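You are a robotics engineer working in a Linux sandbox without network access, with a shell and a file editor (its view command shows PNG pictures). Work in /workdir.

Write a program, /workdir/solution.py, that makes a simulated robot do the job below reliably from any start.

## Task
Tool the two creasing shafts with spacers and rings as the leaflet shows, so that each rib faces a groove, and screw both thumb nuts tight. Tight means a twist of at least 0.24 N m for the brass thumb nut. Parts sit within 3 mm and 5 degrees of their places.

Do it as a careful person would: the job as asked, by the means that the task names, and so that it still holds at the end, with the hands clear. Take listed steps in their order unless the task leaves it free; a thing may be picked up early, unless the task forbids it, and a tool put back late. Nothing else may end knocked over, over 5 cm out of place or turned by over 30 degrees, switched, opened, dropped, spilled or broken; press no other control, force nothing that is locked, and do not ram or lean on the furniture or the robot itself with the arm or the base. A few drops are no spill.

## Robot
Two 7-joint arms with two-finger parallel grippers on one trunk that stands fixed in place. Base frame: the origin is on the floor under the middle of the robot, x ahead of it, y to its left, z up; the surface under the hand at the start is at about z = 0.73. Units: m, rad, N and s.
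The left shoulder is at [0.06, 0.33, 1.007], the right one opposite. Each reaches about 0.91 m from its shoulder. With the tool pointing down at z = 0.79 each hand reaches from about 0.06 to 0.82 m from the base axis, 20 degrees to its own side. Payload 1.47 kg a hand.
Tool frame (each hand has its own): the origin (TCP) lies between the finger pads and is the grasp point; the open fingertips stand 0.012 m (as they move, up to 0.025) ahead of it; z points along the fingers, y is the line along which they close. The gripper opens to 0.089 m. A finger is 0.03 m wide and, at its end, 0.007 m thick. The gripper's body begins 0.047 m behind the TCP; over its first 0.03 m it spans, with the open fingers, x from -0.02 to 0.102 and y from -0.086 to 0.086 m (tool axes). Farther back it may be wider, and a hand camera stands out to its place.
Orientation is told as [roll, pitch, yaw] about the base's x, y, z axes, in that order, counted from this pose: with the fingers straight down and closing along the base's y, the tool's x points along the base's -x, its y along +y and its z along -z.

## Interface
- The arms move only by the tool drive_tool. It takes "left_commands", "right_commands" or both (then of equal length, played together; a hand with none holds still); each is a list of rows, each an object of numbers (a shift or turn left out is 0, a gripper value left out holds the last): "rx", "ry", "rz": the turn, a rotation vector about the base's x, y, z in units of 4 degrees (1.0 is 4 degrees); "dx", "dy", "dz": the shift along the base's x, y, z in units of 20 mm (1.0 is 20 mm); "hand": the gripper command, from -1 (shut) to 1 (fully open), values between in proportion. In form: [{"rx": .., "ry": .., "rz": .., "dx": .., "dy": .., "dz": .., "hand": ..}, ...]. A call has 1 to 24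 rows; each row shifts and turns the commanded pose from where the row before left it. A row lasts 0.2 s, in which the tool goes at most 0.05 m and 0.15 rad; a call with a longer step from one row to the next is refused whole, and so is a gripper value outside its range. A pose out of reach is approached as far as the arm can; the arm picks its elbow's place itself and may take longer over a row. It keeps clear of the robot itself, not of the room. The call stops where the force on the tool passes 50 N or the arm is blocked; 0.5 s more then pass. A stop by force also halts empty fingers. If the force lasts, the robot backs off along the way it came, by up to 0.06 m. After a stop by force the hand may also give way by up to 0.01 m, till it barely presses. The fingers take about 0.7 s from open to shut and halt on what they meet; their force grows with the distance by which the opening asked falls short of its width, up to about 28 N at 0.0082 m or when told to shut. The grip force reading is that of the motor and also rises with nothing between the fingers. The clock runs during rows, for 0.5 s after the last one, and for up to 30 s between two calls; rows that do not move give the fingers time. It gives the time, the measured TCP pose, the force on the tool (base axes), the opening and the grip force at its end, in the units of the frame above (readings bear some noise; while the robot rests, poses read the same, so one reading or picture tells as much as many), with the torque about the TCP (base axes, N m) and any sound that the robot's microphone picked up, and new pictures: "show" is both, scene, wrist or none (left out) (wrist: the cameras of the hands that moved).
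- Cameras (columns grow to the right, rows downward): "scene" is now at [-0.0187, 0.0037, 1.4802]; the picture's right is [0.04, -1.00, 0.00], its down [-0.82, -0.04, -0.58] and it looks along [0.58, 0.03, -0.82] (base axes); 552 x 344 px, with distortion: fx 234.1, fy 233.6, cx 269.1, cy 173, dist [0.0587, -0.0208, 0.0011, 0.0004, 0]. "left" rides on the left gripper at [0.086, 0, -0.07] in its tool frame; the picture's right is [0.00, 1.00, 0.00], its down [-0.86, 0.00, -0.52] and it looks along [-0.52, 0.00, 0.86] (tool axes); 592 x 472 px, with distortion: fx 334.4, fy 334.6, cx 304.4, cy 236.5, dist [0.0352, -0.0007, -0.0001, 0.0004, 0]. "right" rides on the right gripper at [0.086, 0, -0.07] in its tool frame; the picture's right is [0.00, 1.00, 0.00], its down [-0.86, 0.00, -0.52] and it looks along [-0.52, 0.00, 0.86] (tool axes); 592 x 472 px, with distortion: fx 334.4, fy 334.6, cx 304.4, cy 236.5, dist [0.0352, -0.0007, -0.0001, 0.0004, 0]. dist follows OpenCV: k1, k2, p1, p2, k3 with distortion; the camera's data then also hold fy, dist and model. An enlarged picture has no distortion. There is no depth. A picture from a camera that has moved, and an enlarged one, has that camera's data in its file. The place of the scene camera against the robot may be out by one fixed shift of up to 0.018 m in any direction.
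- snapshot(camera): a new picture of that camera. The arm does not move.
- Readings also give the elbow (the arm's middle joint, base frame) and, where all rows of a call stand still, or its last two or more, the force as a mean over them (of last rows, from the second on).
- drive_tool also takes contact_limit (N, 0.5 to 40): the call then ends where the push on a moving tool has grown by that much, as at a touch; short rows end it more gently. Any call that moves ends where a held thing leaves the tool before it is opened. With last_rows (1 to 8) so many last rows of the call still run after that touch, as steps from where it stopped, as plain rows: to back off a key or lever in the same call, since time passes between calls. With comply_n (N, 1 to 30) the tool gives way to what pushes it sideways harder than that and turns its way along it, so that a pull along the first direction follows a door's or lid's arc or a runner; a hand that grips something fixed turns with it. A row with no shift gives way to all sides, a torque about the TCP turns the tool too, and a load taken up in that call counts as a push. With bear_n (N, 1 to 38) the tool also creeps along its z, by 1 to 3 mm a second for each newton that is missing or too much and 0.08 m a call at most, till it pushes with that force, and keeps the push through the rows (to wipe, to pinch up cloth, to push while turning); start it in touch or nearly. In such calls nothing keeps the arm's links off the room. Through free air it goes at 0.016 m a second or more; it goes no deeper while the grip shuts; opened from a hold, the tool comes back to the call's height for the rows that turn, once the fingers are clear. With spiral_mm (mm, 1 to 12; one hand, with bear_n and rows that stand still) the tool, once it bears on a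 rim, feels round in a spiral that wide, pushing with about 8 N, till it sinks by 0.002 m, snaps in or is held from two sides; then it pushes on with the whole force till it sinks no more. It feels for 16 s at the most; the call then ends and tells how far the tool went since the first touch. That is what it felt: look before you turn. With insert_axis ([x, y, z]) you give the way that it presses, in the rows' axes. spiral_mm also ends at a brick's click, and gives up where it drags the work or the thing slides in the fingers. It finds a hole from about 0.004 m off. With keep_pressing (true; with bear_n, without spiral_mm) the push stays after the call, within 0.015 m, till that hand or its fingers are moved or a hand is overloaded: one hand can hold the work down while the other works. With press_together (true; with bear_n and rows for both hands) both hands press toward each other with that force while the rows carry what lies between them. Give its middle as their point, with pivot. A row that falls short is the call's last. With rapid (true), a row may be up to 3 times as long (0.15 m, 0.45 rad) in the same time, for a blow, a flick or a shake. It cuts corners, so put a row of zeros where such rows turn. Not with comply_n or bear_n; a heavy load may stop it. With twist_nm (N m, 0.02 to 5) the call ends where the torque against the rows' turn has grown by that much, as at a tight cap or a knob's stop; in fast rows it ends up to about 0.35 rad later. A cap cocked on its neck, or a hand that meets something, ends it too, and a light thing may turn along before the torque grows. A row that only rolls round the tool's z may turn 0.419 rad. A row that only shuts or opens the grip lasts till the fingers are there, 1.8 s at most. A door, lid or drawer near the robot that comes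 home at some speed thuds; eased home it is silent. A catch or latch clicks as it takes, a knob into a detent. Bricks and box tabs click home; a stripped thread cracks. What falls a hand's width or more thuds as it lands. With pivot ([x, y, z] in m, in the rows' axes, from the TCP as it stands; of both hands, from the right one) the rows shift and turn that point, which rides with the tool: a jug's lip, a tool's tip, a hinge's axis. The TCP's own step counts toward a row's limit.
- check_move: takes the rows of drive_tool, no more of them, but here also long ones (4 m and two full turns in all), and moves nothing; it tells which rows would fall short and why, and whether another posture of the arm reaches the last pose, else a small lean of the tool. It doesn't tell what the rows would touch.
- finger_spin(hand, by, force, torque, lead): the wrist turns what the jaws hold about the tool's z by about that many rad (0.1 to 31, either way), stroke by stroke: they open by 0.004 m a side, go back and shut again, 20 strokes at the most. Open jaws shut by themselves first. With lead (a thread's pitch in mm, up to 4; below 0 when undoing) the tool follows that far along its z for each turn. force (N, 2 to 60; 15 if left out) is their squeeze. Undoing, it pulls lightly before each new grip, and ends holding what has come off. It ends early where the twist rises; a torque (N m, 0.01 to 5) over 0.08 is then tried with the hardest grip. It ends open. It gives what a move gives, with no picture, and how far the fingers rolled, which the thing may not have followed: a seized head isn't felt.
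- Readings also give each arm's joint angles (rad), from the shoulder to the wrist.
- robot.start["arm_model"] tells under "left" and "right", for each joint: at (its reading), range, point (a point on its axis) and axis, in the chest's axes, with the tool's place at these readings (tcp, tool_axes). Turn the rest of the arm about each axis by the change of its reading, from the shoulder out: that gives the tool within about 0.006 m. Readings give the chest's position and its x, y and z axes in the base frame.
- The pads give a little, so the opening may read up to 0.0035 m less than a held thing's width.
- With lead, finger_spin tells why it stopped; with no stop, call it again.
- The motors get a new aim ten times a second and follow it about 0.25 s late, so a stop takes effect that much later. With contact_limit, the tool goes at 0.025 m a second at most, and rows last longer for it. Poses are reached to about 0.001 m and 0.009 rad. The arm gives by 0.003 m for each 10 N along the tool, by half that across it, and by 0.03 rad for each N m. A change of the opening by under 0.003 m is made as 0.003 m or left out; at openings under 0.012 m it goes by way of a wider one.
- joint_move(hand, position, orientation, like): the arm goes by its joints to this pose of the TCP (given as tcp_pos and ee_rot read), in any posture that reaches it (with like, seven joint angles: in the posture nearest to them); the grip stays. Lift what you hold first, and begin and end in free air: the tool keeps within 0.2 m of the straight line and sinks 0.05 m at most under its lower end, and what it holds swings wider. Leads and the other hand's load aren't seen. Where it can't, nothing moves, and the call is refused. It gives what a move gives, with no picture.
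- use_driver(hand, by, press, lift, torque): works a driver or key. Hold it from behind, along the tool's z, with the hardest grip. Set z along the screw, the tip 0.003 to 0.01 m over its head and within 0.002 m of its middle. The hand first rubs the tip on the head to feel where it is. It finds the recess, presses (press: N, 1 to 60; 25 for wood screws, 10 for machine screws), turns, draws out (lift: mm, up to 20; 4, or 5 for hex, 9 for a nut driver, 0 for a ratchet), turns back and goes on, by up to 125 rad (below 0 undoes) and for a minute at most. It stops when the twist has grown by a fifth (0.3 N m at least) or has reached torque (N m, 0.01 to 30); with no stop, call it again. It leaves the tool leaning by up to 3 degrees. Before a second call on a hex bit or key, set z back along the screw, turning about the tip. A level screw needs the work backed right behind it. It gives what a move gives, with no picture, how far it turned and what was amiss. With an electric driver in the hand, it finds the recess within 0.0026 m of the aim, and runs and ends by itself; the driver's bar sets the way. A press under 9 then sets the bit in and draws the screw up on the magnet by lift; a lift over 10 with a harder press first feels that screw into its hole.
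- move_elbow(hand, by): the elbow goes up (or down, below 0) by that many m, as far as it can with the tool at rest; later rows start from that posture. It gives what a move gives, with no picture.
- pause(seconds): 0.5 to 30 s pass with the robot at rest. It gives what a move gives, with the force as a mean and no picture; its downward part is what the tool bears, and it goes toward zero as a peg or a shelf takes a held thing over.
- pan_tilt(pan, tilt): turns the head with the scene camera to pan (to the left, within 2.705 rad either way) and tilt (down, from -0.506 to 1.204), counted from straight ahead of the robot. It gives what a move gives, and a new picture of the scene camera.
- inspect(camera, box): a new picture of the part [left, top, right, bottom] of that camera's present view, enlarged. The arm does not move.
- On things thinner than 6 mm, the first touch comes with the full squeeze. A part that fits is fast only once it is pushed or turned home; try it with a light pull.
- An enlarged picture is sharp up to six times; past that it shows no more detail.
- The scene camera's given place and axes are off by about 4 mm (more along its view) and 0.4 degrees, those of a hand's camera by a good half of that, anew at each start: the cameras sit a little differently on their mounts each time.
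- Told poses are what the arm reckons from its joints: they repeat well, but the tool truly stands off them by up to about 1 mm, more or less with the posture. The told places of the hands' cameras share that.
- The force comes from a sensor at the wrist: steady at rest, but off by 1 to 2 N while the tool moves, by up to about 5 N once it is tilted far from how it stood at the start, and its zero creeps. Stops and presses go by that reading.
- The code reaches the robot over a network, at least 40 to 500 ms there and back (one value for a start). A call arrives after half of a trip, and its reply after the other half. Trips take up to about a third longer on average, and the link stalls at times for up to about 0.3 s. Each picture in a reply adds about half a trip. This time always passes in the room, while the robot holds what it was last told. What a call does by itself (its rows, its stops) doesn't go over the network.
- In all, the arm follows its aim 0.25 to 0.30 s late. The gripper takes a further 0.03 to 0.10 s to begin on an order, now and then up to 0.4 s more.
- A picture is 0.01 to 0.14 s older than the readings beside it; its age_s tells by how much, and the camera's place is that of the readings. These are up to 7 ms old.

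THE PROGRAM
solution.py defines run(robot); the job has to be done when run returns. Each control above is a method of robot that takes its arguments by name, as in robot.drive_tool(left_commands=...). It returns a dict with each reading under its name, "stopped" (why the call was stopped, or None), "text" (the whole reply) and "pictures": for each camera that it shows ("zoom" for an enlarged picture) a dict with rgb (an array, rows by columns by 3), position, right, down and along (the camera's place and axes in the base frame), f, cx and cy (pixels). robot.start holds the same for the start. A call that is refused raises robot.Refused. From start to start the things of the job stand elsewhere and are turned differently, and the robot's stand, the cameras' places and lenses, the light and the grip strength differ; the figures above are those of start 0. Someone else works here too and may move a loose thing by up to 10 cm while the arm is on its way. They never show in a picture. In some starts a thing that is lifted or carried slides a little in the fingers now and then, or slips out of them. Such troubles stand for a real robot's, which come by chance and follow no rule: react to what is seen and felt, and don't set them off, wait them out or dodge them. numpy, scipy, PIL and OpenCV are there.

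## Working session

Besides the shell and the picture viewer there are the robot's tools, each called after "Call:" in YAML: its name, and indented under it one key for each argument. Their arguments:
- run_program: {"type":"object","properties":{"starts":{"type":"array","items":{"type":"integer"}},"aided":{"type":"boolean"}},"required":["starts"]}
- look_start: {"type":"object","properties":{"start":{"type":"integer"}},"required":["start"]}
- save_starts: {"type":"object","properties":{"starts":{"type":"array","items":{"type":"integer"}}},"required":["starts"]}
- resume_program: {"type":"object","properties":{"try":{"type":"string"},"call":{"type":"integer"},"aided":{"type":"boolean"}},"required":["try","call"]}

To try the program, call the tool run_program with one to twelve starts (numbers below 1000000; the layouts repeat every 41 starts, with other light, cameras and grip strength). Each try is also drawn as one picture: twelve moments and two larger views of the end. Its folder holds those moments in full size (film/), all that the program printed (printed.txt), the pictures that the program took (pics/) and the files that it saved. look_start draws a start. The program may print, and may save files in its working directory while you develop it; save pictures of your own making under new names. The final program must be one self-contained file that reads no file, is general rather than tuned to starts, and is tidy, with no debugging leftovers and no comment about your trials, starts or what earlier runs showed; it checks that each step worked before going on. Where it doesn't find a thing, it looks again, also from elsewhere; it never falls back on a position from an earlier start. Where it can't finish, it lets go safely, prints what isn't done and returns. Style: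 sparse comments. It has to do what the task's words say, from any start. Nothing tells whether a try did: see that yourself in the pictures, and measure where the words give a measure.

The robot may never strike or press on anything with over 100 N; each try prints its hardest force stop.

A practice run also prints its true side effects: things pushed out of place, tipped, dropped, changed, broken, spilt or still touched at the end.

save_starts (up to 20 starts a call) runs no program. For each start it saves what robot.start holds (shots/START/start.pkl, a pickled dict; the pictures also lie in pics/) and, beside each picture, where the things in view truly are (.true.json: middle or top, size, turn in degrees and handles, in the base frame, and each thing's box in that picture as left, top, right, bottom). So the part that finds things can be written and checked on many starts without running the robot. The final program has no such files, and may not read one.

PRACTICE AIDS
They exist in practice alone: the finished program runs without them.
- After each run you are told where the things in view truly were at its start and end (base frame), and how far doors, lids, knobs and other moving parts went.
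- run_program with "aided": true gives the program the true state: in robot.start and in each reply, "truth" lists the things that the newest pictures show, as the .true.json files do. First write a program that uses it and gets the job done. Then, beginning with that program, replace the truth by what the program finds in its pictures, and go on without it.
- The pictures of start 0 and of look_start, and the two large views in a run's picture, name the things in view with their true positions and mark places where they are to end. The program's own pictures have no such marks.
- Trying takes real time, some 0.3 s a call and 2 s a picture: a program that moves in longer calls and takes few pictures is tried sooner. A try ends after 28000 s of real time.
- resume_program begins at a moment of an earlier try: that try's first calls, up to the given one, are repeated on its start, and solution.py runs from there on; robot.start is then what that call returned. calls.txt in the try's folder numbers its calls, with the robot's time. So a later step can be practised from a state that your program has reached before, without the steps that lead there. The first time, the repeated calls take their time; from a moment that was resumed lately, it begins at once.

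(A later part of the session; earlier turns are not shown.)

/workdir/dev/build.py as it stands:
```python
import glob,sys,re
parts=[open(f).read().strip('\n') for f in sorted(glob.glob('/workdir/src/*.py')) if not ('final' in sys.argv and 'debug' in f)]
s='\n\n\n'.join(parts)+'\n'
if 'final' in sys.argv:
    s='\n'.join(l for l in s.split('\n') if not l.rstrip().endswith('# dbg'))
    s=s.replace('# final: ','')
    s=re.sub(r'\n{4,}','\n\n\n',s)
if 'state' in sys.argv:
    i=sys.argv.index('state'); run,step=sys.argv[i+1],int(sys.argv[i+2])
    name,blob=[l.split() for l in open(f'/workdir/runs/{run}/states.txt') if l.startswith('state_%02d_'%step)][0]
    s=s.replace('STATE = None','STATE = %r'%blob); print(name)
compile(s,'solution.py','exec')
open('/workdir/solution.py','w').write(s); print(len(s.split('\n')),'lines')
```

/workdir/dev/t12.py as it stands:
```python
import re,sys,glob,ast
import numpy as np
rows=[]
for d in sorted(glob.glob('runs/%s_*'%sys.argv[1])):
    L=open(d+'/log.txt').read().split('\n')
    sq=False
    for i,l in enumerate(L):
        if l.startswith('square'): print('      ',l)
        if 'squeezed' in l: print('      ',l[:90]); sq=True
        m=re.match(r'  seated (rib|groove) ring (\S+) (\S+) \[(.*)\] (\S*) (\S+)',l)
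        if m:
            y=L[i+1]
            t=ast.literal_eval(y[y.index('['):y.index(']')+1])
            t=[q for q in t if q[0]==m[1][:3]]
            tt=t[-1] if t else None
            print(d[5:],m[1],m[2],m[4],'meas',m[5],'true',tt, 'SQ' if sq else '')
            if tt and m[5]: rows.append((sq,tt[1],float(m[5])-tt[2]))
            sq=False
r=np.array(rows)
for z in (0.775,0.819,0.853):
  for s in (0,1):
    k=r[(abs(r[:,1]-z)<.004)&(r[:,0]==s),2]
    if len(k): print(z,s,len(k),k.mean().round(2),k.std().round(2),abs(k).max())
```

Call:
run_program:
  starts: [61,80,74,46,43,58,72,69]
  aided: true

```text
start 61: the program ran to its end; ended at 773 s after 414 calls; force stops 1, the hardest at 50 N; side effects: cr ring15 is still touched; picture: runs/029_start61/film.png
truly, at the start (base frame, m): creasing shaft stand middle [0.692, 0.05, 0.813], turned -90.0 degrees; red spacer middle [0.773, 0.415, 0.742], turned -179.0 degrees; rib ring middle [0.514, 0.396, 0.743], turned 39.0 degrees; green spacer middle [0.615, 0.268, 0.751], turned 82.0 degrees; rib ring middle [0.694, 0.3, 0.743], turned -124.0 degrees; blue spacer middle [0.518, 0.303, 0.746], turned -174.0 degrees; rib ring middle [0.575, 0.17, 0.743], turned -100.0 degrees; red spacer middle [0.829, 0.34, 0.742], turned -66.0 degrees; red spacer middle [0.798, -0.047, 0.742], turned -83.0 degrees; groove ring middle [0.689, -0.128, 0.743], turned 4.0 degrees; green spacer middle [0.552, -0.235, 0.751], turned -55.0 degrees; groove ring middle [0.605, 0.098, 0.743], turned -100.0 degrees; blue spacer middle [0.677, -0.29, 0.746], turned -90.0 degrees; groove ring middle [0.857, -0.235, 0.743], turned 47.0 degrees; red spacer middle [0.613, -0.286, 0.742], turned -73.0 degrees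; brass thumb nut middle [0.664, 0.4, 0.744], turned -67.0 degrees
truly, at the end (base frame, m): creasing shaft stand middle [0.692, 0.05, 0.813], turned -90.0 degrees; rib ring middle [0.514, 0.396, 0.743], turned 39.0 degrees; green spacer middle [0.692, 0.112, 0.797], turned 117.0 degrees; rib ring middle [0.692, 0.112, 0.819], turned -90.0 degrees; blue spacer middle [0.692, 0.112, 0.836], turned -117.0 degrees; rib ring middle [0.692, 0.112, 0.775], turned -88.0 degrees; red spacer middle [0.829, 0.34, 0.742], turned -66.0 degrees; red spacer middle [0.798, -0.047, 0.742], turned -83.0 degrees; groove ring middle [0.692, -0.013, 0.819], turned -89.0 degrees; green spacer middle [0.692, -0.012, 0.797], turned -61.0 degrees; groove ring middle [0.692, -0.012, 0.775], turned -88.0 degrees; blue spacer middle [0.692, -0.013, 0.836], turned -180.0 degrees; groove ring middle [0.276, -0.564, 1.059], turned 89.0 degrees; brass thumb nut middle [0.664, 0.4, 0.744], turned -67.0 degrees; brass thumb nut middle [0.751, -0.331, 0.744], turned -151.0 degrees
Stopped: no groove ring was found. Not done: groove ring on the groove shaft, rib ring on the rib shaft, red spacer on the rib shaft, red spacer on the groove shaft, thumb nut on the groove shaft, thumb nut on the rib shaft

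start 80: the program ran to its end; ended at 1157 s after 679 calls; force stops 0; side effects: none; picture: runs/029_start80/film.png
truly, at the start (base frame, m): creasing shaft stand middle [0.681, 0.113, 0.813], turned 137.0 degrees; red spacer middle [0.777, 0.398, 0.742], turned 53.0 degrees; rib ring middle [0.496, 0.23, 0.743], turned 15.0 degrees; green spacer middle [0.563, 0.366, 0.751], turned -138.0 degrees; rib ring middle [0.693, 0.318, 0.743], turned -78.0 degrees; blue spacer middle [0.613, 0.281, 0.746], turned -87.0 degrees; rib ring middle [0.595, 0.464, 0.743], turned 12.0 degrees; red spacer middle [0.459, 0.391, 0.742], turned -101.0 degrees; red spacer middle [0.604, -0.044, 0.742], turned 39.0 degrees; groove ring middle [0.717, -0.15, 0.743], turned -114.0 degrees; green spacer middle [0.768, -0.047, 0.751], turned -88.0 degrees; groove ring middle [0.478, -0.188, 0.743], turned -115.0 degrees; blue spacer middle [0.606, -0.249, 0.746], turned -175.0 degrees; groove ring middle [0.468, -0.05, 0.743], turned -88.0 degrees; red spacer middle [0.791, -0.174, 0.742], turned 148.0 degrees; brass thumb nut middle [0.708, 0.441, 0.744], turned 120.0 degrees
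truly, at the end (base frame, m): creasing shaft stand middle [0.681, 0.113, 0.813], turned 137.0 degrees; red spacer middle [0.726, 0.071, 0.866], turned 48.0 degrees; rib ring middle [0.727, 0.071, 0.775], turned 138.0 degrees; green spacer middle [0.727, 0.071, 0.797], turned -130.0 degrees; rib ring middle [0.726, 0.071, 0.819], turned 138.0 degrees; blue spacer middle [0.726, 0.071, 0.836], turned -90.0 degrees; rib ring middle [0.727, 0.071, 0.853], turned 138.0 degrees; red spacer middle [0.636, 0.155, 0.762], turned -91.0 degrees; groove ring middle [0.636, 0.156, 0.853], turned 137.0 degrees; green spacer middle [0.636, 0.156, 0.797], turned -100.0 degrees; groove ring middle [0.636, 0.155, 0.819], turned 137.0 degrees; blue spacer middle [0.636, 0.156, 0.836], turned -176.0 degrees; groove ring middle [0.636, 0.155, 0.775], turned 138.0 degrees; red spacer middle [0.636, 0.155, 0.866], turned 145.0 degrees; brass thumb nut middle [0.636, 0.155, 0.879], turned 106.0 degrees; brass thumb nut middle [0.727, 0.071, 0.88], turned -41.0 degrees
Both shafts are tooled and both nuts are tight.

start 74: the program ran to its end; ended at 1190 s after 653 calls; force stops 0; side effects: none; picture: runs/029_start74/film.png
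truly, at the start (base frame, m): creasing shaft stand middle [0.595, 0.05, 0.813], turned -61.0 degrees; red spacer middle [0.462, 0.195, 0.742], turned 170.0 degrees; rib ring middle [0.441, 0.261, 0.743], turned 49.0 degrees; green spacer middle [0.674, 0.386, 0.751], turned 71.0 degrees; rib ring middle [0.533, 0.318, 0.743], turned 55.0 degrees; blue spacer middle [0.375, 0.407, 0.746], turned -155.0 degrees; rib ring middle [0.537, 0.422, 0.743], turned 145.0 degrees; red spacer middle [0.69, 0.31, 0.742], turned -51.0 degrees; red spacer middle [0.382, -0.26, 0.742], turned -56.0 degrees; groove ring middle [0.454, -0.232, 0.743], turned 119.0 degrees; green spacer middle [0.671, -0.289, 0.751], turned 103.0 degrees; groove ring middle [0.441, -0.037, 0.743], turned 74.0 degrees; blue spacer middle [0.424, -0.321, 0.746], turned -41.0 degrees; groove ring middle [0.665, -0.125, 0.743], turned 170.0 degrees; red spacer middle [0.443, 0.095, 0.742], turned -43.0 degrees; brass thumb nut middle [0.375, 0.31, 0.744], turned 179.0 degrees
truly, at the end (base frame, m): creasing shaft stand middle [0.595, 0.05, 0.813], turned -61.0 degrees; red spacer middle [0.624, -0.004, 0.762], turned 167.0 degrees; rib ring middle [0.565, 0.105, 0.775], turned -60.0 degrees; green spacer middle [0.566, 0.105, 0.797], turned 63.0 degrees; rib ring middle [0.565, 0.104, 0.819], turned -61.0 degrees; blue spacer middle [0.565, 0.104, 0.836], turned -155.0 degrees; rib ring middle [0.565, 0.104, 0.853], turned -61.0 degrees; red spacer middle [0.624, -0.005, 0.866], turned -50.0 degrees; red spacer middle [0.565, 0.104, 0.865], turned -57.0 degrees; groove ring middle [0.624, -0.005, 0.819], turned -63.0 degrees; green spacer middle [0.624, -0.004, 0.797], turned 110.0 degrees;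 groove ring middle [0.624, -0.004, 0.775], turned -61.0 degrees; blue spacer middle [0.624, -0.005, 0.836], turned -39.0 degrees; groove ring middle [0.624, -0.005, 0.853], turned -62.0 degrees; brass thumb nut middle [0.565, 0.104, 0.879], turned 126.0 degrees; brass thumb nut middle [0.624, -0.005, 0.879], turned -180.0 degrees
Both shafts are tooled and both nuts are tight.

start 46: the program ran to its end; ended at 1270 s after 729 calls; force stops 0; side effects: none; picture: runs/029_start46/film.png
truly, at the start (base frame, m): creasing shaft stand middle [0.554, -0.044, 0.813], turned -173.0 degrees; red spacer middle [0.482, 0.176, 0.742], turned 129.0 degrees; rib ring middle [0.564, 0.155, 0.743], turned 145.0 degrees; green spacer middle [0.417, 0.153, 0.751], turned -89.0 degrees; rib ring middle [0.702, 0.209, 0.743], turned -126.0 degrees; blue spacer middle [0.408, 0.092, 0.746], turned 109.0 degrees; rib ring middle [0.701, 0.073, 0.743], turned -122.0 degrees; red spacer middle [0.646, 0.297, 0.742], turned -35.0 degrees; red spacer middle [0.702, -0.228, 0.742], turned -113.0 degrees; groove ring middle [0.673, -0.401, 0.743], turned -110.0 degrees; green spacer middle [0.74, -0.351, 0.751], turned 10.0 degrees; groove ring middle [0.471, -0.168, 0.743], turned 66.0 degrees; blue spacer middle [0.577, -0.484, 0.746], turned 114.0 degrees; groove ring middle [0.65, -0.323, 0.743], turned -72.0 degrees; red spacer middle [0.681, -0.161, 0.742], turned 172.0 degrees; brass thumb nut middle [0.427, 0.309, 0.742], turned 51.0 degrees
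truly, at the end (base frame, m): creasing shaft stand middle [0.554, -0.044, 0.813], turned -173.0 degrees; rib ring middle [0.616, -0.036, 0.775], turned -173.0 degrees; green spacer middle [0.615, -0.037, 0.797], turned -87.0 degrees; rib ring middle [0.615, -0.036, 0.819], turned -174.0 degrees; blue spacer middle [0.615, -0.036, 0.836], turned 54.0 degrees; rib ring middle [0.616, -0.036, 0.853], turned -173.0 degrees; red spacer middle [0.492, -0.052, 0.866], turned -36.0 degrees; red spacer middle [0.615, -0.036, 0.865], turned -113.0 degrees; groove ring middle [0.492, -0.052, 0.853], turned -173.0 degrees; green spacer middle [0.492, -0.052, 0.797], turned 57.0 degrees; groove ring middle [0.492, -0.051, 0.775], turned -172.0 degrees; blue spacer middle [0.493, -0.052, 0.836], turned 112.0 degrees; groove ring middle [0.492, -0.052, 0.819], turned -172.0 degrees; red spacer middle [0.493, -0.052, 0.762], turned 160.0 degrees; brass thumb nut middle [0.492, -0.052, 0.879], turned -76.0 degrees; brass thumb nut middle [0.615, -0.036, 0.879], turned 161.0 degrees
Both shafts are tooled and both nuts are tight.

start 43: the program ran to its end; ended at 1294 s after 703 calls; force stops 0; side effects: none; picture: runs/029_start43/film.png
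truly, at the start (base frame, m): creasing shaft stand middle [0.696, -0.097, 0.813], turned -89.0 degrees; red spacer middle [0.748, 0.152, 0.742], turned -34.0 degrees; rib ring middle [0.495, 0.058, 0.743], turned -138.0 degrees; green spacer middle [0.748, 0.081, 0.751], turned 48.0 degrees; rib ring middle [0.606, 0.136, 0.743], turned -90.0 degrees; blue spacer middle [0.503, 0.173, 0.746], turned -71.0 degrees; rib ring middle [0.699, 0.224, 0.743], turned 81.0 degrees; red spacer middle [0.536, 0.308, 0.74], turned 107.0 degrees; red spacer middle [0.7, -0.363, 0.742], turned -109.0 degrees; groove ring middle [0.748, -0.435, 0.743], turned 54.0 degrees; green spacer middle [0.534, -0.122, 0.751], turned 91.0 degrees; groove ring middle [0.744, -0.264, 0.743], turned 142.0 degrees; blue spacer middle [0.64, -0.457, 0.746], turned 14.0 degrees; groove ring middle [0.568, -0.269, 0.743], turned -95.0 degrees; red spacer middle [0.505, -0.032, 0.742], turned 8.0 degrees; brass thumb nut middle [0.468, 0.257, 0.744], turned -170.0 degrees
truly, at the end (base frame, m): creasing shaft stand middle [0.696, -0.097, 0.813], turned -89.0 degrees; red spacer middle [0.695, -0.035, 0.866], turned -3.0 degrees; rib ring middle [0.695, -0.035, 0.775], turned -89.0 degrees; green spacer middle [0.697, -0.159, 0.797], turned 39.0 degrees; rib ring middle [0.695, -0.035, 0.819], turned -87.0 degrees; blue spacer middle [0.695, -0.035, 0.836], turned -164.0 degrees; rib ring middle [0.695, -0.036, 0.853], turned -89.0 degrees; red spacer middle [0.696, -0.159, 0.866], turned 124.0 degrees; groove ring middle [0.696, -0.159, 0.819], turned -88.0 degrees; green spacer middle [0.695, -0.035, 0.797], turned -20.0 degrees; groove ring middle [0.696, -0.159, 0.853], turned -90.0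 degrees; blue spacer middle [0.696, -0.159, 0.836], turned 13.0 degrees; groove ring middle [0.696, -0.159, 0.775], turned -88.0 degrees; brass thumb nut middle [0.695, -0.035, 0.88], turned 178.0 degrees; brass thumb nut middle [0.696, -0.159, 0.879], turned -140.0 degrees
Both shafts are tooled and both nuts are tight.

start 58: the program ran to its end; ended at 1470 s after 682 calls; force stops 0; side effects: none; picture: runs/029_start58/film.png
truly, at the start (base frame, m): creasing shaft stand middle [0.424, -0.113, 0.813], turned 0.0 degrees; red spacer middle [0.248, -0.065, 0.742], turned 0.0 degrees; rib ring middle [0.245, -0.003, 0.743], turned 12.0 degrees; green spacer middle [0.316, 0.212, 0.748], turned -58.0 degrees; rib ring middle [0.315, -0.01, 0.743], turned 76.0 degrees; blue spacer middle [0.465, -0.009, 0.746], turned 18.0 degrees; rib ring middle [0.246, 0.157, 0.743], turned -166.0 degrees; red spacer middle [0.538, 0.08, 0.742], turned 31.0 degrees; red spacer middle [0.494, -0.237, 0.742], turned 127.0 degrees; groove ring middle [0.286, -0.214, 0.743], turned 131.0 degrees; green spacer middle [0.52, -0.425, 0.751], turned 55.0 degrees; groove ring middle [0.264, -0.485, 0.743], turned -140.0 degrees; blue spacer middle [0.403, -0.56, 0.746], turned -31.0 degrees; groove ring middle [0.479, -0.359, 0.743], turned -93.0 degrees; red spacer middle [0.215, -0.139, 0.742], turned -97.0 degrees; brass thumb nut middle [0.421, 0.11, 0.744], turned 44.0 degrees
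truly, at the end (base frame, m): creasing shaft stand middle [0.425, -0.114, 0.813], turned 0.0 degrees; red spacer middle [0.363, -0.113, 0.866], turned 77.0 degrees; rib ring middle [0.363, -0.113, 0.775], turned 0.0 degrees; green spacer middle [0.487, -0.114, 0.797], turned -61.0 degrees; rib ring middle [0.363, -0.113, 0.819], turned 2.0 degrees; blue spacer middle [0.363, -0.113, 0.836], turned 19.0 degrees; rib ring middle [0.363, -0.113, 0.853], turned 1.0 degrees; groove ring middle [0.487, -0.114, 0.819], turned -2.0 degrees; green spacer middle [0.363, -0.114, 0.797], turned 97.0 degrees; groove ring middle [0.487, -0.114, 0.853], turned -1.0 degrees; blue spacer middle [0.487, -0.114, 0.836], turned -33.0 degrees; groove ring middle [0.486, -0.114, 0.775], turned 0.0 degrees; red spacer middle [0.487, -0.114, 0.866], turned -101.0 degrees; brass thumb nut middle [0.487, -0.114, 0.879], turned 39.0 degrees; brass thumb nut middle [0.363, -0.113, 0.879], turned 36.0 degrees; folded red t-shirt middle [0.381, -0.725, 0.761], turned -89.0 degrees
Both shafts are tooled and both nuts are tight.

start 72: the program ran to its end; ended at 1204 s after 667 calls; force stops 0; side effects: none; picture: runs/029_start72/film.png
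truly, at the start (base frame, m): creasing shaft stand middle [0.622, -0.058, 0.813], turned -166.0 degrees; red spacer middle [0.614, 0.324, 0.742], turned 97.0 degrees; rib ring middle [0.754, 0.074, 0.743], turned 60.0 degrees; green spacer middle [0.57, 0.07, 0.751], turned 90.0 degrees; rib ring middle [0.802, 0.247, 0.743], turned 114.0 degrees; blue spacer middle [0.615, 0.227, 0.746], turned 134.0 degrees; rib ring middle [0.691, 0.284, 0.743], turned -147.0 degrees; red spacer middle [0.527, 0.135, 0.742], turned 29.0 degrees; red spacer middle [0.653, -0.192, 0.742], turned 120.0 degrees; groove ring middle [0.697, -0.356, 0.743], turned -121.0 degrees; green spacer middle [0.513, -0.3, 0.751], turned 5.0 degrees; groove ring middle [0.636, -0.276, 0.743], turned -179.0 degrees; blue spacer middle [0.637, -0.43, 0.746], turned 137.0 degrees; groove ring middle [0.481, -0.377, 0.743], turned -174.0 degrees; red spacer middle [0.801, -0.317, 0.742], turned -154.0 degrees; brass thumb nut middle [0.485, 0.272, 0.744], turned -121.0 degrees
truly, at the end (base frame, m): creasing shaft stand middle [0.622, -0.058, 0.813], turned -166.0 degrees; red spacer middle [0.562, -0.073, 0.866], turned 96.0 degrees; rib ring middle [0.683, -0.043, 0.853], turned -165.0 degrees; green spacer middle [0.682, -0.043, 0.797], turned 90.0 degrees; rib ring middle [0.683, -0.043, 0.819], turned -163.0 degrees; blue spacer middle [0.562, -0.073, 0.836], turned 132.0 degrees; rib ring middle [0.682, -0.043, 0.775], turned -165.0 degrees; red spacer middle [0.563, -0.074, 0.762], turned 29.0 degrees; groove ring middle [0.562, -0.073, 0.819], turned -165.0 degrees; green spacer middle [0.562, -0.073, 0.797], turned 62.0 degrees; groove ring middle [0.562, -0.073, 0.775], turned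 -167.0 degrees; blue spacer middle [0.682, -0.044, 0.836], turned 137.0 degrees; groove ring middle [0.562, -0.073, 0.853], turned -165.0 degrees; red spacer middle [0.682, -0.043, 0.866], turned -159.0 degrees; brass thumb nut middle [0.562, -0.073, 0.879], turned -123.0 degrees; brass thumb nut middle [0.682, -0.043, 0.879], turned -20.0 degrees
Both shafts are tooled and both nuts are tight.

start 69: the program ran to its end; ended at 1238 s after 644 calls; force stops 0; side effects: none; picture: runs/029_start69/film.png
truly, at the start (base frame, m): creasing shaft stand middle [0.642, 0.0, 0.813], turned -90.0 degrees; red spacer middle [0.576, 0.154, 0.742], turned -1.0 degrees; rib ring middle [0.744, 0.133, 0.743], turned 46.0 degrees; green spacer middle [0.655, 0.408, 0.749], turned 159.0 degrees; rib ring middle [0.697, 0.277, 0.743], turned 67.0 degrees; blue spacer middle [0.514, 0.166, 0.746], turned -82.0 degrees; rib ring middle [0.746, 0.362, 0.743], turned -96.0 degrees; red spacer middle [0.473, 0.314, 0.742], turned 72.0 degrees; red spacer middle [0.47, -0.164, 0.742], turned -136.0 degrees; groove ring middle [0.627, -0.267, 0.743], turned -85.0 degrees; green spacer middle [0.499, -0.056, 0.751], turned -69.0 degrees; groove ring middle [0.535, -0.202, 0.743], turned -84.0 degrees; blue spacer middle [0.673, -0.375, 0.746], turned -118.0 degrees; groove ring middle [0.502, -0.324, 0.743], turned -20.0 degrees; red spacer middle [0.738, -0.124, 0.742], turned 156.0 degrees; brass thumb nut middle [0.545, 0.371, 0.744], turned -41.0 degrees
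truly, at the end (base frame, m): creasing shaft stand middle [0.642, 0.0, 0.813], turned -90.0 degrees; red spacer middle [0.642, -0.062, 0.762], turned -7.0 degrees; rib ring middle [0.643, 0.062, 0.853], turned -90.0 degrees; green spacer middle [0.642, -0.062, 0.797], turned -111.0 degrees; rib ring middle [0.642, 0.062, 0.775], turned -88.0 degrees; blue spacer middle [0.642, 0.062, 0.836], turned -90.0 degrees; rib ring middle [0.642, 0.062, 0.819], turned -89.0 degrees; red spacer middle [0.642, 0.062, 0.866], turned 70.0 degrees; groove ring middle [0.642, -0.062, 0.775], turned -90.0 degrees; green spacer middle [0.642, 0.062, 0.797], turned -80.0 degrees; groove ring middle [0.642, -0.062, 0.819], turned -90.0 degrees; blue spacer middle [0.643, -0.062, 0.836], turned -114.0 degrees; groove ring middle [0.642, -0.062, 0.853], turned -91.0 degrees; red spacer middle [0.642, -0.062, 0.866], turned 155.0 degrees; brass thumb nut middle [0.642, 0.062, 0.879], turned -61.0 degrees; brass thumb nut middle [0.642, -0.062, 0.879], turned -154.0 degrees
Both shafts are tooled and both nuts are tight.
```

```bash
cd /workdir; grep -v YAW runs/029_start61/log.txt | tail -75 | cut -c1-330
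```

```text
  close [-0.6  0.1 -0.6] 0.98 0.01 0.2
  held 0.0481 [-2.9  0.  27.5] [-4.3  0.2 27.3]
  sight part 0.97 [0.7 0.3 0.2] tilt 0.009 spin 0.5 True tip 0.81 [ 2.  -1.1  0. ] 0.0481
  thread [ 0.1 -0.1  0.5] depth 67.6 [ 0.2 -0.1 -0.6] [0.02 0.04 0.  ] 0.0481
  seated groove ring 1.0 1.0 [ 0.  -0.3  0.9] 0.2 408.2
checkpoint state_07_246.txt rib ring rib
plan rib ring rib left [0.695 0.302 0.74 ] tilt 0.0 w 0.048 az -1.78 -1.15 spot None release None cost 0.8
  seen [('thu', 0.6634, 0.4017, 0.734, 0.98, 0.01, ''), ('rib', 0.694, 0.3011, 0.7333, 0.97, 0.02, -124)]
plan rib ring rib left [0.694 0.301 0.74 ] tilt 0.0 w 0.048 az -1.78 -1.15 spot None release None cost 0.0
  close [-0.3 -0.8  2.5] 1.0 0.01 -0.5
  held 0.0443 [-0.   0.  25.9] [ 0.7 -0.2 26.7]
  sight part 0.91 [-0.1  0.3 -0.1] tilt 0.005 spin -0.2 True tip 0.8 [-0.1  0.   0. ] 0.0443
  thread [ 0.3  0.2 -1. ] depth 67.6 [-0.3  0.1 -1.4] [-0.01 -0.02  0.  ] 0.0443
  seated rib ring 0.86 0.86 [ 1.7  1.4 -3.9] 0.9 452.2
checkpoint state_08_273.txt blue spacer rib
plan blue spacer rib left [0.517 0.304 0.744] tilt 0.0 w 0.035 az 3.93 4.91 spot None release None cost 0.1
  seen [('rib', 0.514, 0.3976, 0.7338, 0.97, 0.01, 39), ('blu', 0.5181, 0.3036, 0.7348, 0.94, 0.0, '')]
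plan blue spacer rib left [0.518 0.304 0.745] tilt 0.0 w 0.035 az 3.93 4.91 spot None release None cost 0.0
  close [-0.3 -0.2  1. ] 0.99 0.0 -0.0
  held 0.0348 [-0.   0.  30.3] [-0.4 -0.1 30.6]
  sight part 1.0 [-0.   0.3 -0.4] tilt -0.0 spin 0.0 False tip 0.84 [-0.1  0.2  0. ] 0.0348
  thread [ 0.5 -0.  -0.6] depth 64.3 [-0.5  0.2  0.6] [-0.02 -0.05 -0.01] 0.0348
  seated blue spacer 0.99 0.99 [-0.1  0.5  0. ]  483.5
checkpoint state_09_294.txt blue spacer groove
plan blue spacer groove right [ 0.678 -0.292  0.744] tilt 0.12 w 0.035 az 0.39 0.39 spot None release None cost 1.6
  seen [('blu', 0.6783, -0.2918, 0.7343, 0.95, 0.01, ''), ('thu', 0.7522, -0.3333, 0.7318, 0.73, 0.09, '')]
plan blue spacer groove right [ 0.678 -0.292  0.744] tilt 0.12 w 0.035 az 0.39 0.39 spot None release None cost 0.8
  close [0.2 0.5 1.4] 0.98 0.01 0.0
  held 0.0324 [-3.3  0.  31.9] [-2.7  0.3 30.9]
  stop right [ 0.6767 -0.2921  0.9109] [-0.2 -0.8  0.1] [ 0.11 -0.01  0.  ] 0.0 ['stopped in row 6 (right hand): the held thing left the tool; the commanded pose is now the measured one']
LOST
  seen [('blu', 0.7139, -0.3312, 0.7345, 0.94, 0.01, ''), ('thu', 0.752, -0.3341, 0.7319, 0.82, 0.01, '')]
plan blue spacer groove right [ 0.714 -0.331  0.744] tilt 0.12 w 0.035 az 0.0 0.39 spot None release None cost 0.8
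  seen [('thu', 0.7498, -0.3335, 0.73, 0.99, 0.1, ''), ('blu', 0.7142, -0.3311, 0.7351, 0.91, 0.0, '')]
plan blue spacer groove right [ 0.714 -0.331  0.745] tilt 0.12 w 0.035 az 0.0 0.39 spot None release None cost 0.8
  close [0.2 0.8 0.8] 0.94 0.01 0.0
  held 0.0324 [-3.3  0.  31.9] [-3.   0.1 31.6]
  sight part 0.94 [ 0.7 -0.4  0.7] tilt -0.005 spin 0.0 False tip 0.85 [ 2.1 -1.1  0. ] 0.0324
  thread [-0.3  0.1 -0.1] depth 63.8 [0.4 2.9 0.7] [ 0.05  0.02 -0.01] 0.0324
  seated blue spacer 1.0 1.0 [ 0.1 -0.   0.2]  547.3
checkpoint state_10_332.txt groove ring groove
plan groove ring groove right [ 0.857 -0.235  0.741] tilt 0.5 w 0.048 az 6.32 6.32 spot [0.58707104 0.06265174 0.73594718] release None cost 6.4
  seen [('gro', 0.859, -0.2356, 0.7358, 0.65, 0.02, 46)]
plan groove ring groove right [ 0.859 -0.236  0.743] tilt 0.5 w 0.048 az 6.3 6.3 spot [0.58707104 0.06265174 0.73594718] release None cost 6.4
  close [-0.2 -0.2 -0.6] 0.97 0.02 0.8
  held 0.0481 [-11.9   0.   28.3] [-12.4   0.3  29. ]
  stop right [0.584  0.0629 0.7665] [ 0.  -0.4 -0.4] [0.06 0.05 0.03] 0.0481 ['stopped in row 13 (right hand): the force on the tool changed by as much as was asked; the commanded pose now ']
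  put -0.8 [ 0.  -0.4 -0.4]
  stop right [0.584  0.0626 0.766 ] [ 0.1 -0.6  0.6] [0.06 0.06 0.03] 0.0645 ['stops so far: 1, the hardest at 50 N', 'stopped in row 1 (right hand): the force on the tool passed its limit at 50 N (the readings are from after the']
  seen []
survey [('red', 0.829, 0.342, 0.97), ('rib', 0.514, 0.398, 0.95), ('thu', 0.664, 0.402, 0.91), ('thu', 0.748, -0.33, 0.88), ('red', 0.796, -0.046, 0.72)]
  seen [('rib', 0.5122, 0.3949, 0.7331, 0.98, 0.03, 39)]
  seen [('red', 0.8278, 0.3396, 0.7355, 0.99, 0.0, '')]
  seen [('red', 0.8275, 0.34, 0.7351, 0.97, 0.01, '')]
  seen [('rib', 0.5115, 0.3965, 0.7331, 0.85, 0.02, 39), ('thu', 0.6626, 0.4009, 0.7328, 0.81, 0.02, '')]
  seen []
  seen []
  seen [('red', 0.7994, -0.0473, 0.7351, 1.0, 0.0, '')]
  seen []
  seen []
  seen [('red', 0.8013, -0.0475, 0.7352, 0.99, 0.0, '')]
  seen []
  seen []
  seen [('rib', 0.5125, 0.3965, 0.7307, 0.97, 0.03, 39)]
  seen [('red', 0.8284, 0.3408, 0.7349, 0.99, 0.0, '')]
  seen [('red', 0.8284, 0.3412, 0.734, 0.98, 0.0, '')]
  seen [('rib', 0.5126, 0.397, 0.7348, 0.76, 0.01, 40)]
  seen []
  seen []
  seen [('red', 0.8009, -0.0493, 0.7347, 0.98, 0.0, '')]
  seen []
  seen []
  seen [('red', 0.8016, -0.0491, 0.7347, 0.99, 0.01, '')]
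  seen [('thu', 0.7511, -0.3324, 0.7329, 0.77, 0.12, '')]
  seen []
```

View /workdir/runs/029_start61/film.png

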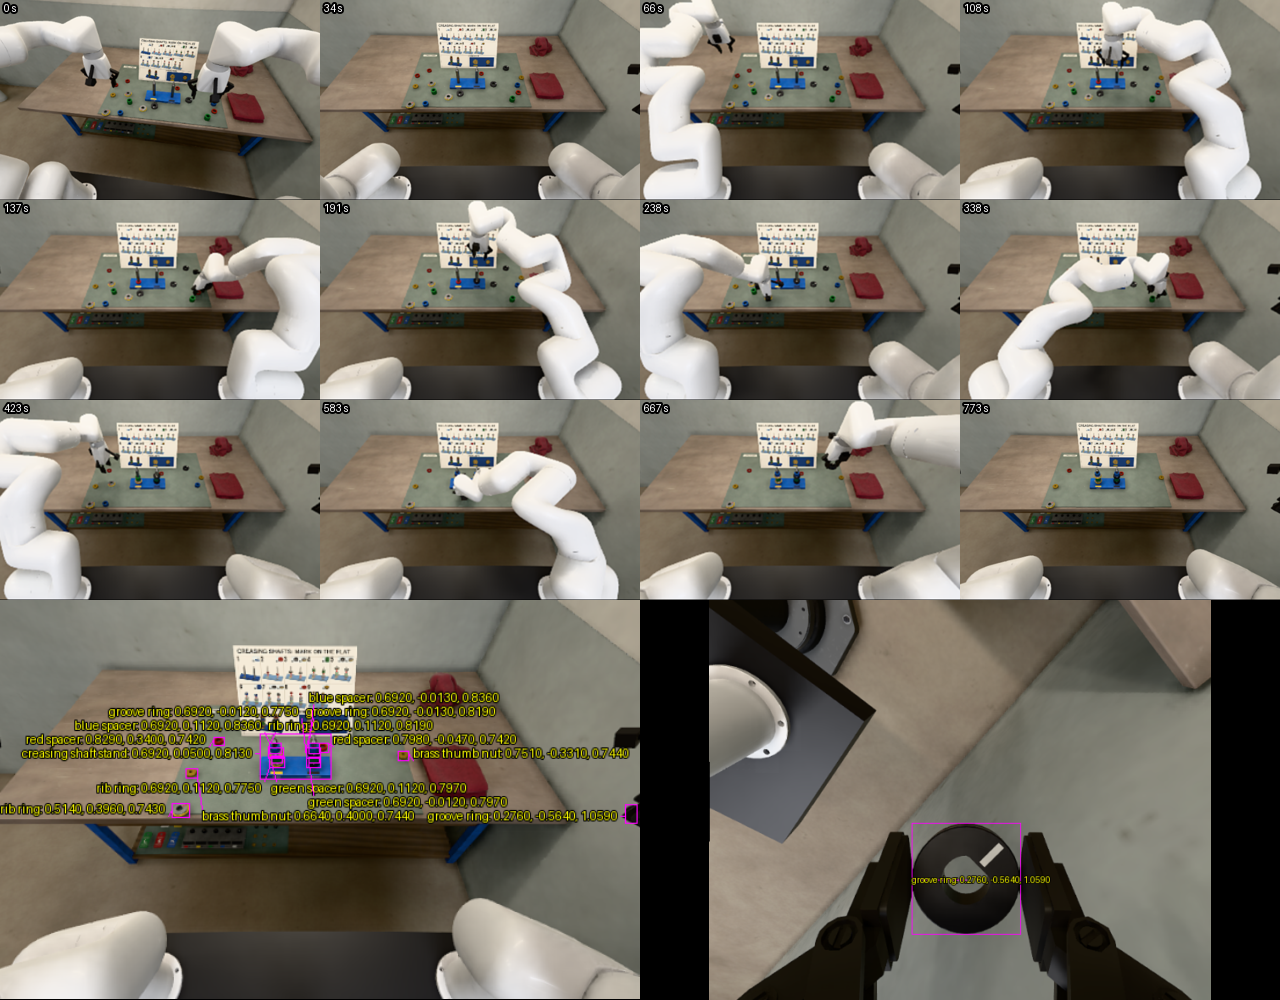

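```bash
cd /workdir && for d in runs/029_*; do echo "== $d  LOST $(grep -c LOST $d/log.txt) square $(grep -c '^square' $d/log.txt) releases $(grep -E '^plan' $d/log.txt | grep -vc 'release None')"; grep -E "tighten|turned|strokes|grip " $d/log.txt | awk '/strokes/{next} /tighten/{printf "%s ", $2; t=1; next} /grip/{g=$NF; next} /turned/{ if(t){print "| w=" g, $0; t=0} }' ; done; python3 dev/t12.py 029 | grep -B3 SQ | grep -v squeezed | cut -c1-120
```

```text
== runs/029_start43  LOST 0 square 1 releases 0
0.22 0.35 | w=0.0348   turned 37.8 0.0 0.35 [-0.1 -0.2  0.6] 1011.2
0.14 0.46 | w=0.0348   turned 37.5 0.0 0.46 [-0.2 -0.5  0.4] 1284.1
== runs/029_start46  LOST 6 square 1 releases 0
0.14 0.39 | w=0.0348   turned 38.0 0.0 0.39 [-0.6 -0.1  0.1] 1001.7
0.23 0.25 0.3 0.28 0.22 0.1 0.08 0.07 0.08 0.09 0.07 0.11 0.11 0.04 0.14 0.13 0.11 0.08 0.05 0.14 0.13 0.17 0.17 0.19 0.1 0.22 0.26 0.29 0.35 | w=0.0348   turned 38.9 0.0 0.35 [-0.2 -0.2  0.6] 1258.5
== runs/029_start58  LOST 1 square 2 releases 0
0.21 0.39 | w=0.0348   turned 37.8 0.0 0.39 [ 0.5 -0.3 -0.1] 1189.1
0.189 0.079 0.04 0.009 0.05 0.039 0.013 0.055 0.045 0.035 0.046 0.036 0.036 0.047 0.037 0.068 0.087 0.097 0.177 0.197 0.325 0.395 | w=0.0357   turned 39.1 0.0 0.395 [-2.3 -2.9  1.5] 1460.6
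== runs/029_start61  LOST 2 square 1 releases 0
== runs/029_start69  LOST 0 square 2 releases 0
0.23 0.21 0.21 0.36 | w=0.0348   turned 38.4 0.0 0.36 [ 0.4  0.  -0.1] 985.1
0.16 0.07 0.02 0.04 0.04 0.03 0.03 0.02 0.04 0.039 0.04 0.04 0.02 0.05 0.05 0.05 0.04 0.06 0.14 0.41 | w=0.0348   turned 38.0 0.0 0.41 [-0.4 -0.3  0. ] 1227.3
== runs/029_start72  LOST 2 square 1 releases 0
0.14 0.42 | w=0.0348   turned 37.8 0.0 0.42 [-0.3  0.1 -0.1] 992.4
0.21 0.4 | w=0.0348   turned 38.1 0.0 0.4 [-0.6 -0.4  0.3] 1192.5
== runs/029_start74  LOST 0 square 2 releases 0
0.17 0.38 | w=0.0348   turned 37.7 0.0 0.38 [-1.2 -0.2  0.7] 953.3
0.163 0.131 0.053 0.041 0.041 0.042 0.062 0.032 0.062 -0.009 0.061 0.041 -0.049 0.011 0.112 0.101 0.081 0.142 0.121 0.171 0.161 0.221 0.371 | w=0.0348   turned 38.6 0.0 0.371 [ 2.4 -1.5 -0.3] 1179.8
== runs/029_start80  LOST 1 square 1 releases 0
0.27 0.43 | w=0.0348   turned 38.0 0.0 0.43 [-0.8  0.   1.4] 876.5
0.19 | w=0.0348   turned 37.5 0.0 0.19 [-0.8  0.   0. ] 1137.7
0.17 0.39 | w=0.0348   turned 38.5 0.0 0.39 [ 1.1 -0.6  0.4] 1147.0
029_start43 rib 1.0  0.7 -0.2 -0.5 meas -1.9 true ('rib', 0.775, -2.6) 
       square right 1.05 -0.01 4.4
029_start43 rib 0.94  0.7 -0.8 -1.2 meas 0.9 true ('rib', 0.775, 0.4) SQ
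--
029_start46 groove 0.79  2.4 -0.2 -2.8 meas -4.6 true ('gro', 0.775, -6.2) 
       square right 1.05 -0.03 4.4
029_start46 groove 0.91 -1.3 -0.6 -2.3 meas -0.7 true ('gro', 0.775, 0.8) SQ
--
029_start58 groove 0.94  2.8  1.4 -1.1 meas -4.6 true ('gro', 0.775, -4.4) 
       square right 1.05 0.72 5.9
029_start58 groove 0.94  2.1  2.1 -1.  meas 1.7 true ('gro', 0.775, 1.6) SQ
029_start58 rib 0.97  2.7  1.9 -3.2 meas 4.8 true ('rib', 0.775, 4.6) 
       square right 1.05 -1.01 5.5
029_start58 rib 0.9 -0.5  1.4 -4.9 meas 0.8 true ('rib', 0.775, 1.6) SQ
--
029_start61 rib 0.88  0.7  0.9 -2.7 meas -4.4 true ('rib', 0.775, -4.1) 
       square left 1.05 -0.03 4.4
029_start61 rib 0.82  1.6  2.1 -4.5 meas 2.3 true ('rib', 0.775, 1.9) SQ
--
029_start69 groove 0.95  0.1 -0.1  0.2 meas 4.8 true ('gro', 0.775, 4.9) 
       square right 1.05 -0.01 4.4
029_start69 groove 0.93  0.9 -0.5  0.4 meas 1.1 true ('gro', 0.775, 0.9) SQ
029_start69 rib 0.88  1.3  0.5 -2.7 meas -1.2 true ('rib', 0.775, -1.2) 
       square left 1.05 0.07 4.5
029_start69 rib 0.88  1.4  0.7 -2.5 meas 1.4 true ('rib', 0.775, 1.8) SQ
--
029_start72 rib 1.0  0.4 -0.1 -0.7 meas -5.3 true ('rib', 0.775, -5.3) 
       square left 1.05 -0.36 4.7
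029_start72 rib 1.0  0.6 -0.6 -0.2 meas 1.3 true ('rib', 0.775, 0.7) SQ
--
029_start74 groove 0.92 -0.2  0.4  0.4 meas -2.2 true ('gro', 0.775, -2.6) 
       square left 1.05 0.66 5.1
029_start74 groove 0.91  1.5  1.2 -1.4 meas 1.1 true ('gro', 0.775, 1.4) SQ
--
029_start74 rib 0.98  0.2  1.4 -2.9 meas 5.9 true ('rib', 0.775, 6.4) 
       square left 1.05 -0.24 4.6
029_start74 rib 0.9  0.6  1.6 -2.  meas 1.5 true ('rib', 0.775, 1.4) SQ
--
029_start80 groove 0.96 -0.6 -0.7  0.4 meas -2.8 true ('gro', 0.775, -2.7) 
       square left 1.05 -0.04 4.5
029_start80 groove 0.92 -1.6 -0.6 -2.7 meas -0.2 true ('gro', 0.775, 1.3) SQ
```

```bash
cd /workdir && sed -n 330,365p runs/029_start61/calls.txt; grep -n "stops so far" runs/*/log.txt | cut -c1-260 | awk -F: '!s[$1]++'; cat dev/proxy.py; cat dev/probe.sh; ls runs/029_start61/film
```

```text
330 547.3 s drive_tool
331 547.3 s inspect
332 549.0 s drive_tool
333 552.0 s drive_tool
334 554.1 s drive_tool
335 554.2 s inspect
336 558.5 s drive_tool
337 559.7 s drive_tool
338 563.3 s drive_tool
339 563.4 s inspect
340 564.5 s drive_tool
341 566.9 s drive_tool
342 568.6 s drive_tool
343 570.8 s drive_tool
344 573.6 s drive_tool
345 574.9 s drive_tool
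346 579.7 s drive_tool
347 583.0 s drive_tool
348 583.8 s drive_tool
349 585.8 s drive_tool
350 585.9 s inspect
351 595.0 s drive_tool
352 597.1 s joint_move
353 597.2 s snapshot
354 597.3 s inspect
355 600.6 s inspect
356 607.7 s inspect
357 608.4 s inspect
358 610.2 s inspect
359 613.3 s inspect
360 616.9 s drive_tool
361 617.0 s inspect
362 621.7 s drive_tool
363 621.8 s inspect
364 625.9 s drive_tool
365 626.0 s inspect
runs/022_start20/log.txt:111:  stop right [ 0.8528 -0.2355  0.7641] [-0.1 -0.3 -1.2] [ 0.04 -0.06  0.03] 0.0479 ['stops so far: 1, the hardest at 50 N', 'stopped in row 1 (right hand): the force on the tool passed its limit at 50 N (the readings are from after
runs/023_start20/log.txt:1:  stop right [ 0.8528 -0.2349  0.7639] [ 0.3  0.1 -1. ] [0.01 0.03 0.03] 0.0479 ['stops so far: 2, the hardest at 50 N', 'stopped (right hand): the force on the tool passed its limit at 50 N (the readings are from after the stop); t'
runs/029_start61/log.txt:153:  stop right [0.584  0.0626 0.766 ] [ 0.1 -0.6  0.6] [0.06 0.06 0.03] 0.0645 ['stops so far: 1, the hardest at 50 N', 'stopped in row 1 (right hand): the force on the tool passed its limit at 50 N (the readings are from after the']
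class Proxy:
    def __init__(self, robot):
        self._r = robot
        pics = {}
        for c in ("left", "right", "scene"):
            r = robot.snapshot(camera=c); pics[c] = r["pictures"][c]
        self.start = dict(robot.pause(seconds=0.5)); self.start["pictures"] = pics
    def __getattr__(self, k): return getattr(self._r, k)
def true_things(reply, name, near=None):
    T = reply.get("truth") or []
    if isinstance(T, dict): T = T.get("things", sum([v["things"] if isinstance(v, dict) else v for v in T.values()], []))
    T = [t for t in T if name in t["name"]]
    if near is not None: T = [t for t in T if np.linalg.norm(np.array(t["centre"][:2]) - near[:2]) < 0.03]
    return [(t["centre"], t["yaw"], t["tilt"]) for t in T]
#!/bin/bash
# build src without its run(), append the probe from stdin
python3 /workdir/dev/build.py "$@"
python3 - <<'P'
s=open('/workdir/solution.py').read()
open('/workdir/solution.py','w').write(s[:s.index('\ndef run(robot):')]+'\n')
P
cat >> /workdir/solution.py
00_0s.png
01_34s.png
02_66s.png
03_108s.png
04_137s.png
05_191s.png
06_238s.png
07_338s.png
08_423s.png
09_583s.png
10_667s.png
11_773s.png
```

```bash
cd /workdir && cat > solution.py <<'E'
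def run(robot):
    def show(tag, r):
        print(tag, r["stopped"], r["right_tcp_pos"], r["right_wrist_force"], r["right_gripper_width"], r["right_grasp_force"])
        return r
    show("start", robot.start)
    r = show("open", robot.drive_tool(right_commands=[{"hand": 2*0.064/0.089-1}], show="wrist"))
    print(r["text"])
    show("still", robot.drive_tool(right_commands=[{}]*4))
    show("rise", robot.drive_tool(right_commands=[{"dz":1}]*3, show="wrist"))
E
```

```text
(no output)
```

Call:
resume_program:
  try: "runs/029_start61"
  call: 347
  aided: true

```text
start 61: the program ran to its end; ended at 580 s after 3 calls; force stops 1, the hardest at 50 N; side effects: none; picture: runs/030_start61/film.png
truly, at the start (base frame, m): creasing shaft stand middle [0.692, 0.05, 0.813], turned -90.0 degrees; red spacer middle [0.773, 0.415, 0.742], turned -179.0 degrees; rib ring middle [0.514, 0.396, 0.743], turned 39.0 degrees; green spacer middle [0.615, 0.268, 0.751], turned 82.0 degrees; rib ring middle [0.694, 0.3, 0.743], turned -124.0 degrees; blue spacer middle [0.518, 0.303, 0.746], turned -174.0 degrees; rib ring middle [0.575, 0.17, 0.743], turned -100.0 degrees; red spacer middle [0.829, 0.34, 0.742], turned -66.0 degrees; red spacer middle [0.798, -0.047, 0.742], turned -83.0 degrees; groove ring middle [0.689, -0.128, 0.743], turned 4.0 degrees; green spacer middle [0.552, -0.235, 0.751], turned -55.0 degrees; groove ring middle [0.605, 0.098, 0.743], turned -100.0 degrees; blue spacer middle [0.677, -0.29, 0.746], turned -90.0 degrees; groove ring middle [0.857, -0.235, 0.743], turned 47.0 degrees; red spacer middle [0.613, -0.286, 0.742], turned -73.0 degrees; brass thumb nut middle [0.664, 0.4, 0.744], turned -67.0 degrees
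truly, at the end (base frame, m): creasing shaft stand middle [0.692, 0.05, 0.813], turned -90.0 degrees; red spacer middle [0.693, 0.112, 0.762], turned 171.0 degrees; rib ring middle [0.514, 0.396, 0.743], turned 39.0 degrees; green spacer middle [0.692, 0.112, 0.797], turned 116.0 degrees; rib ring middle [0.692, 0.112, 0.819], turned -90.0 degrees; blue spacer middle [0.692, 0.112, 0.836], turned -117.0 degrees; rib ring middle [0.692, 0.112, 0.775], turned -88.0 degrees; red spacer middle [0.829, 0.34, 0.742], turned -66.0 degrees; red spacer middle [0.798, -0.047, 0.742], turned -83.0 degrees; groove ring middle [0.692, -0.013, 0.819], turned -90.0 degrees; green spacer middle [0.692, -0.013, 0.797], turned -61.0 degrees; groove ring middle [0.692, -0.012, 0.775], turned -87.0 degrees; blue spacer middle [0.665, -0.298, 0.746], turned -93.0 degrees; brass thumb nut middle [0.664, 0.4, 0.744], turned -67.0 degrees; creaser board middle [0.782, 0.05, 0.733], turned -90.0 degrees; creaser leaflet middle [0.958, 0.05, 0.869], turned -90.0 degrees
start None [0.5679, 0.0578, 0.8205] [0.0, -0.5, 0.7] 0.0 22.5
open None [0.568, 0.0574, 0.8205] [0.2, -0.6, 0.6] 0.064 0.1
time_s: 577.0
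left_tcp_pos: [0.2813, 0.5602, 1.0808]
left_ee_rot: [0.0, -0.002, 2.452]
left_wrist_force: [-0.4, 0.3, -0.1]
left_mean force: [-0.37, 0.29, -0.07]
left_wrist_torque: [-0.04, -0.06, -0.01]
left_gripper_width: 0.0467
left_grasp_force: 0.0
left_joint angles: [-0.197, -0.611, -0.431, 2.203, -0.243, 1.508, -1.23]
left_elbow: [-0.0711, 0.3259, 1.2739]
right_tcp_pos: [0.568, 0.0574, 0.8205]
right_ee_rot: [-0.003, 0.496, -3.119]
right_wrist_force: [0.2, -0.6, 0.6]
right_mean force: [0.09, -0.49, 0.71]
right_wrist_torque: [0.06, 0.08, 0.03]
right_gripper_width: 0.064
right_grasp_force: 0.1
right_joint angles: [0.874, 0.559, -0.202, 1.869, -0.559, 0.387, 1.185]
right_elbow: [0.1959, -0.1839, 1.2282]
right joints allow a turn about the tool's z of: [2.967, -4.538]
chest position: [0.0001, 0.0002, 1.0069]
chest axes: [[1.0, 0.0, 0.0], [0.0, 1.0, 0.0], [0.0, 0.0, 1.0]]
head pan, tilt: [0.0, 0.918]
stops so far: 1, the hardest at 50 N
still None [0.568, 0.0574, 0.8205] [0.2, -0.6, 0.7] 0.064 0.1
rise None [0.5675, 0.0573, 0.8804] [0.0, -0.5, 0.4] 0.064 0.1
```

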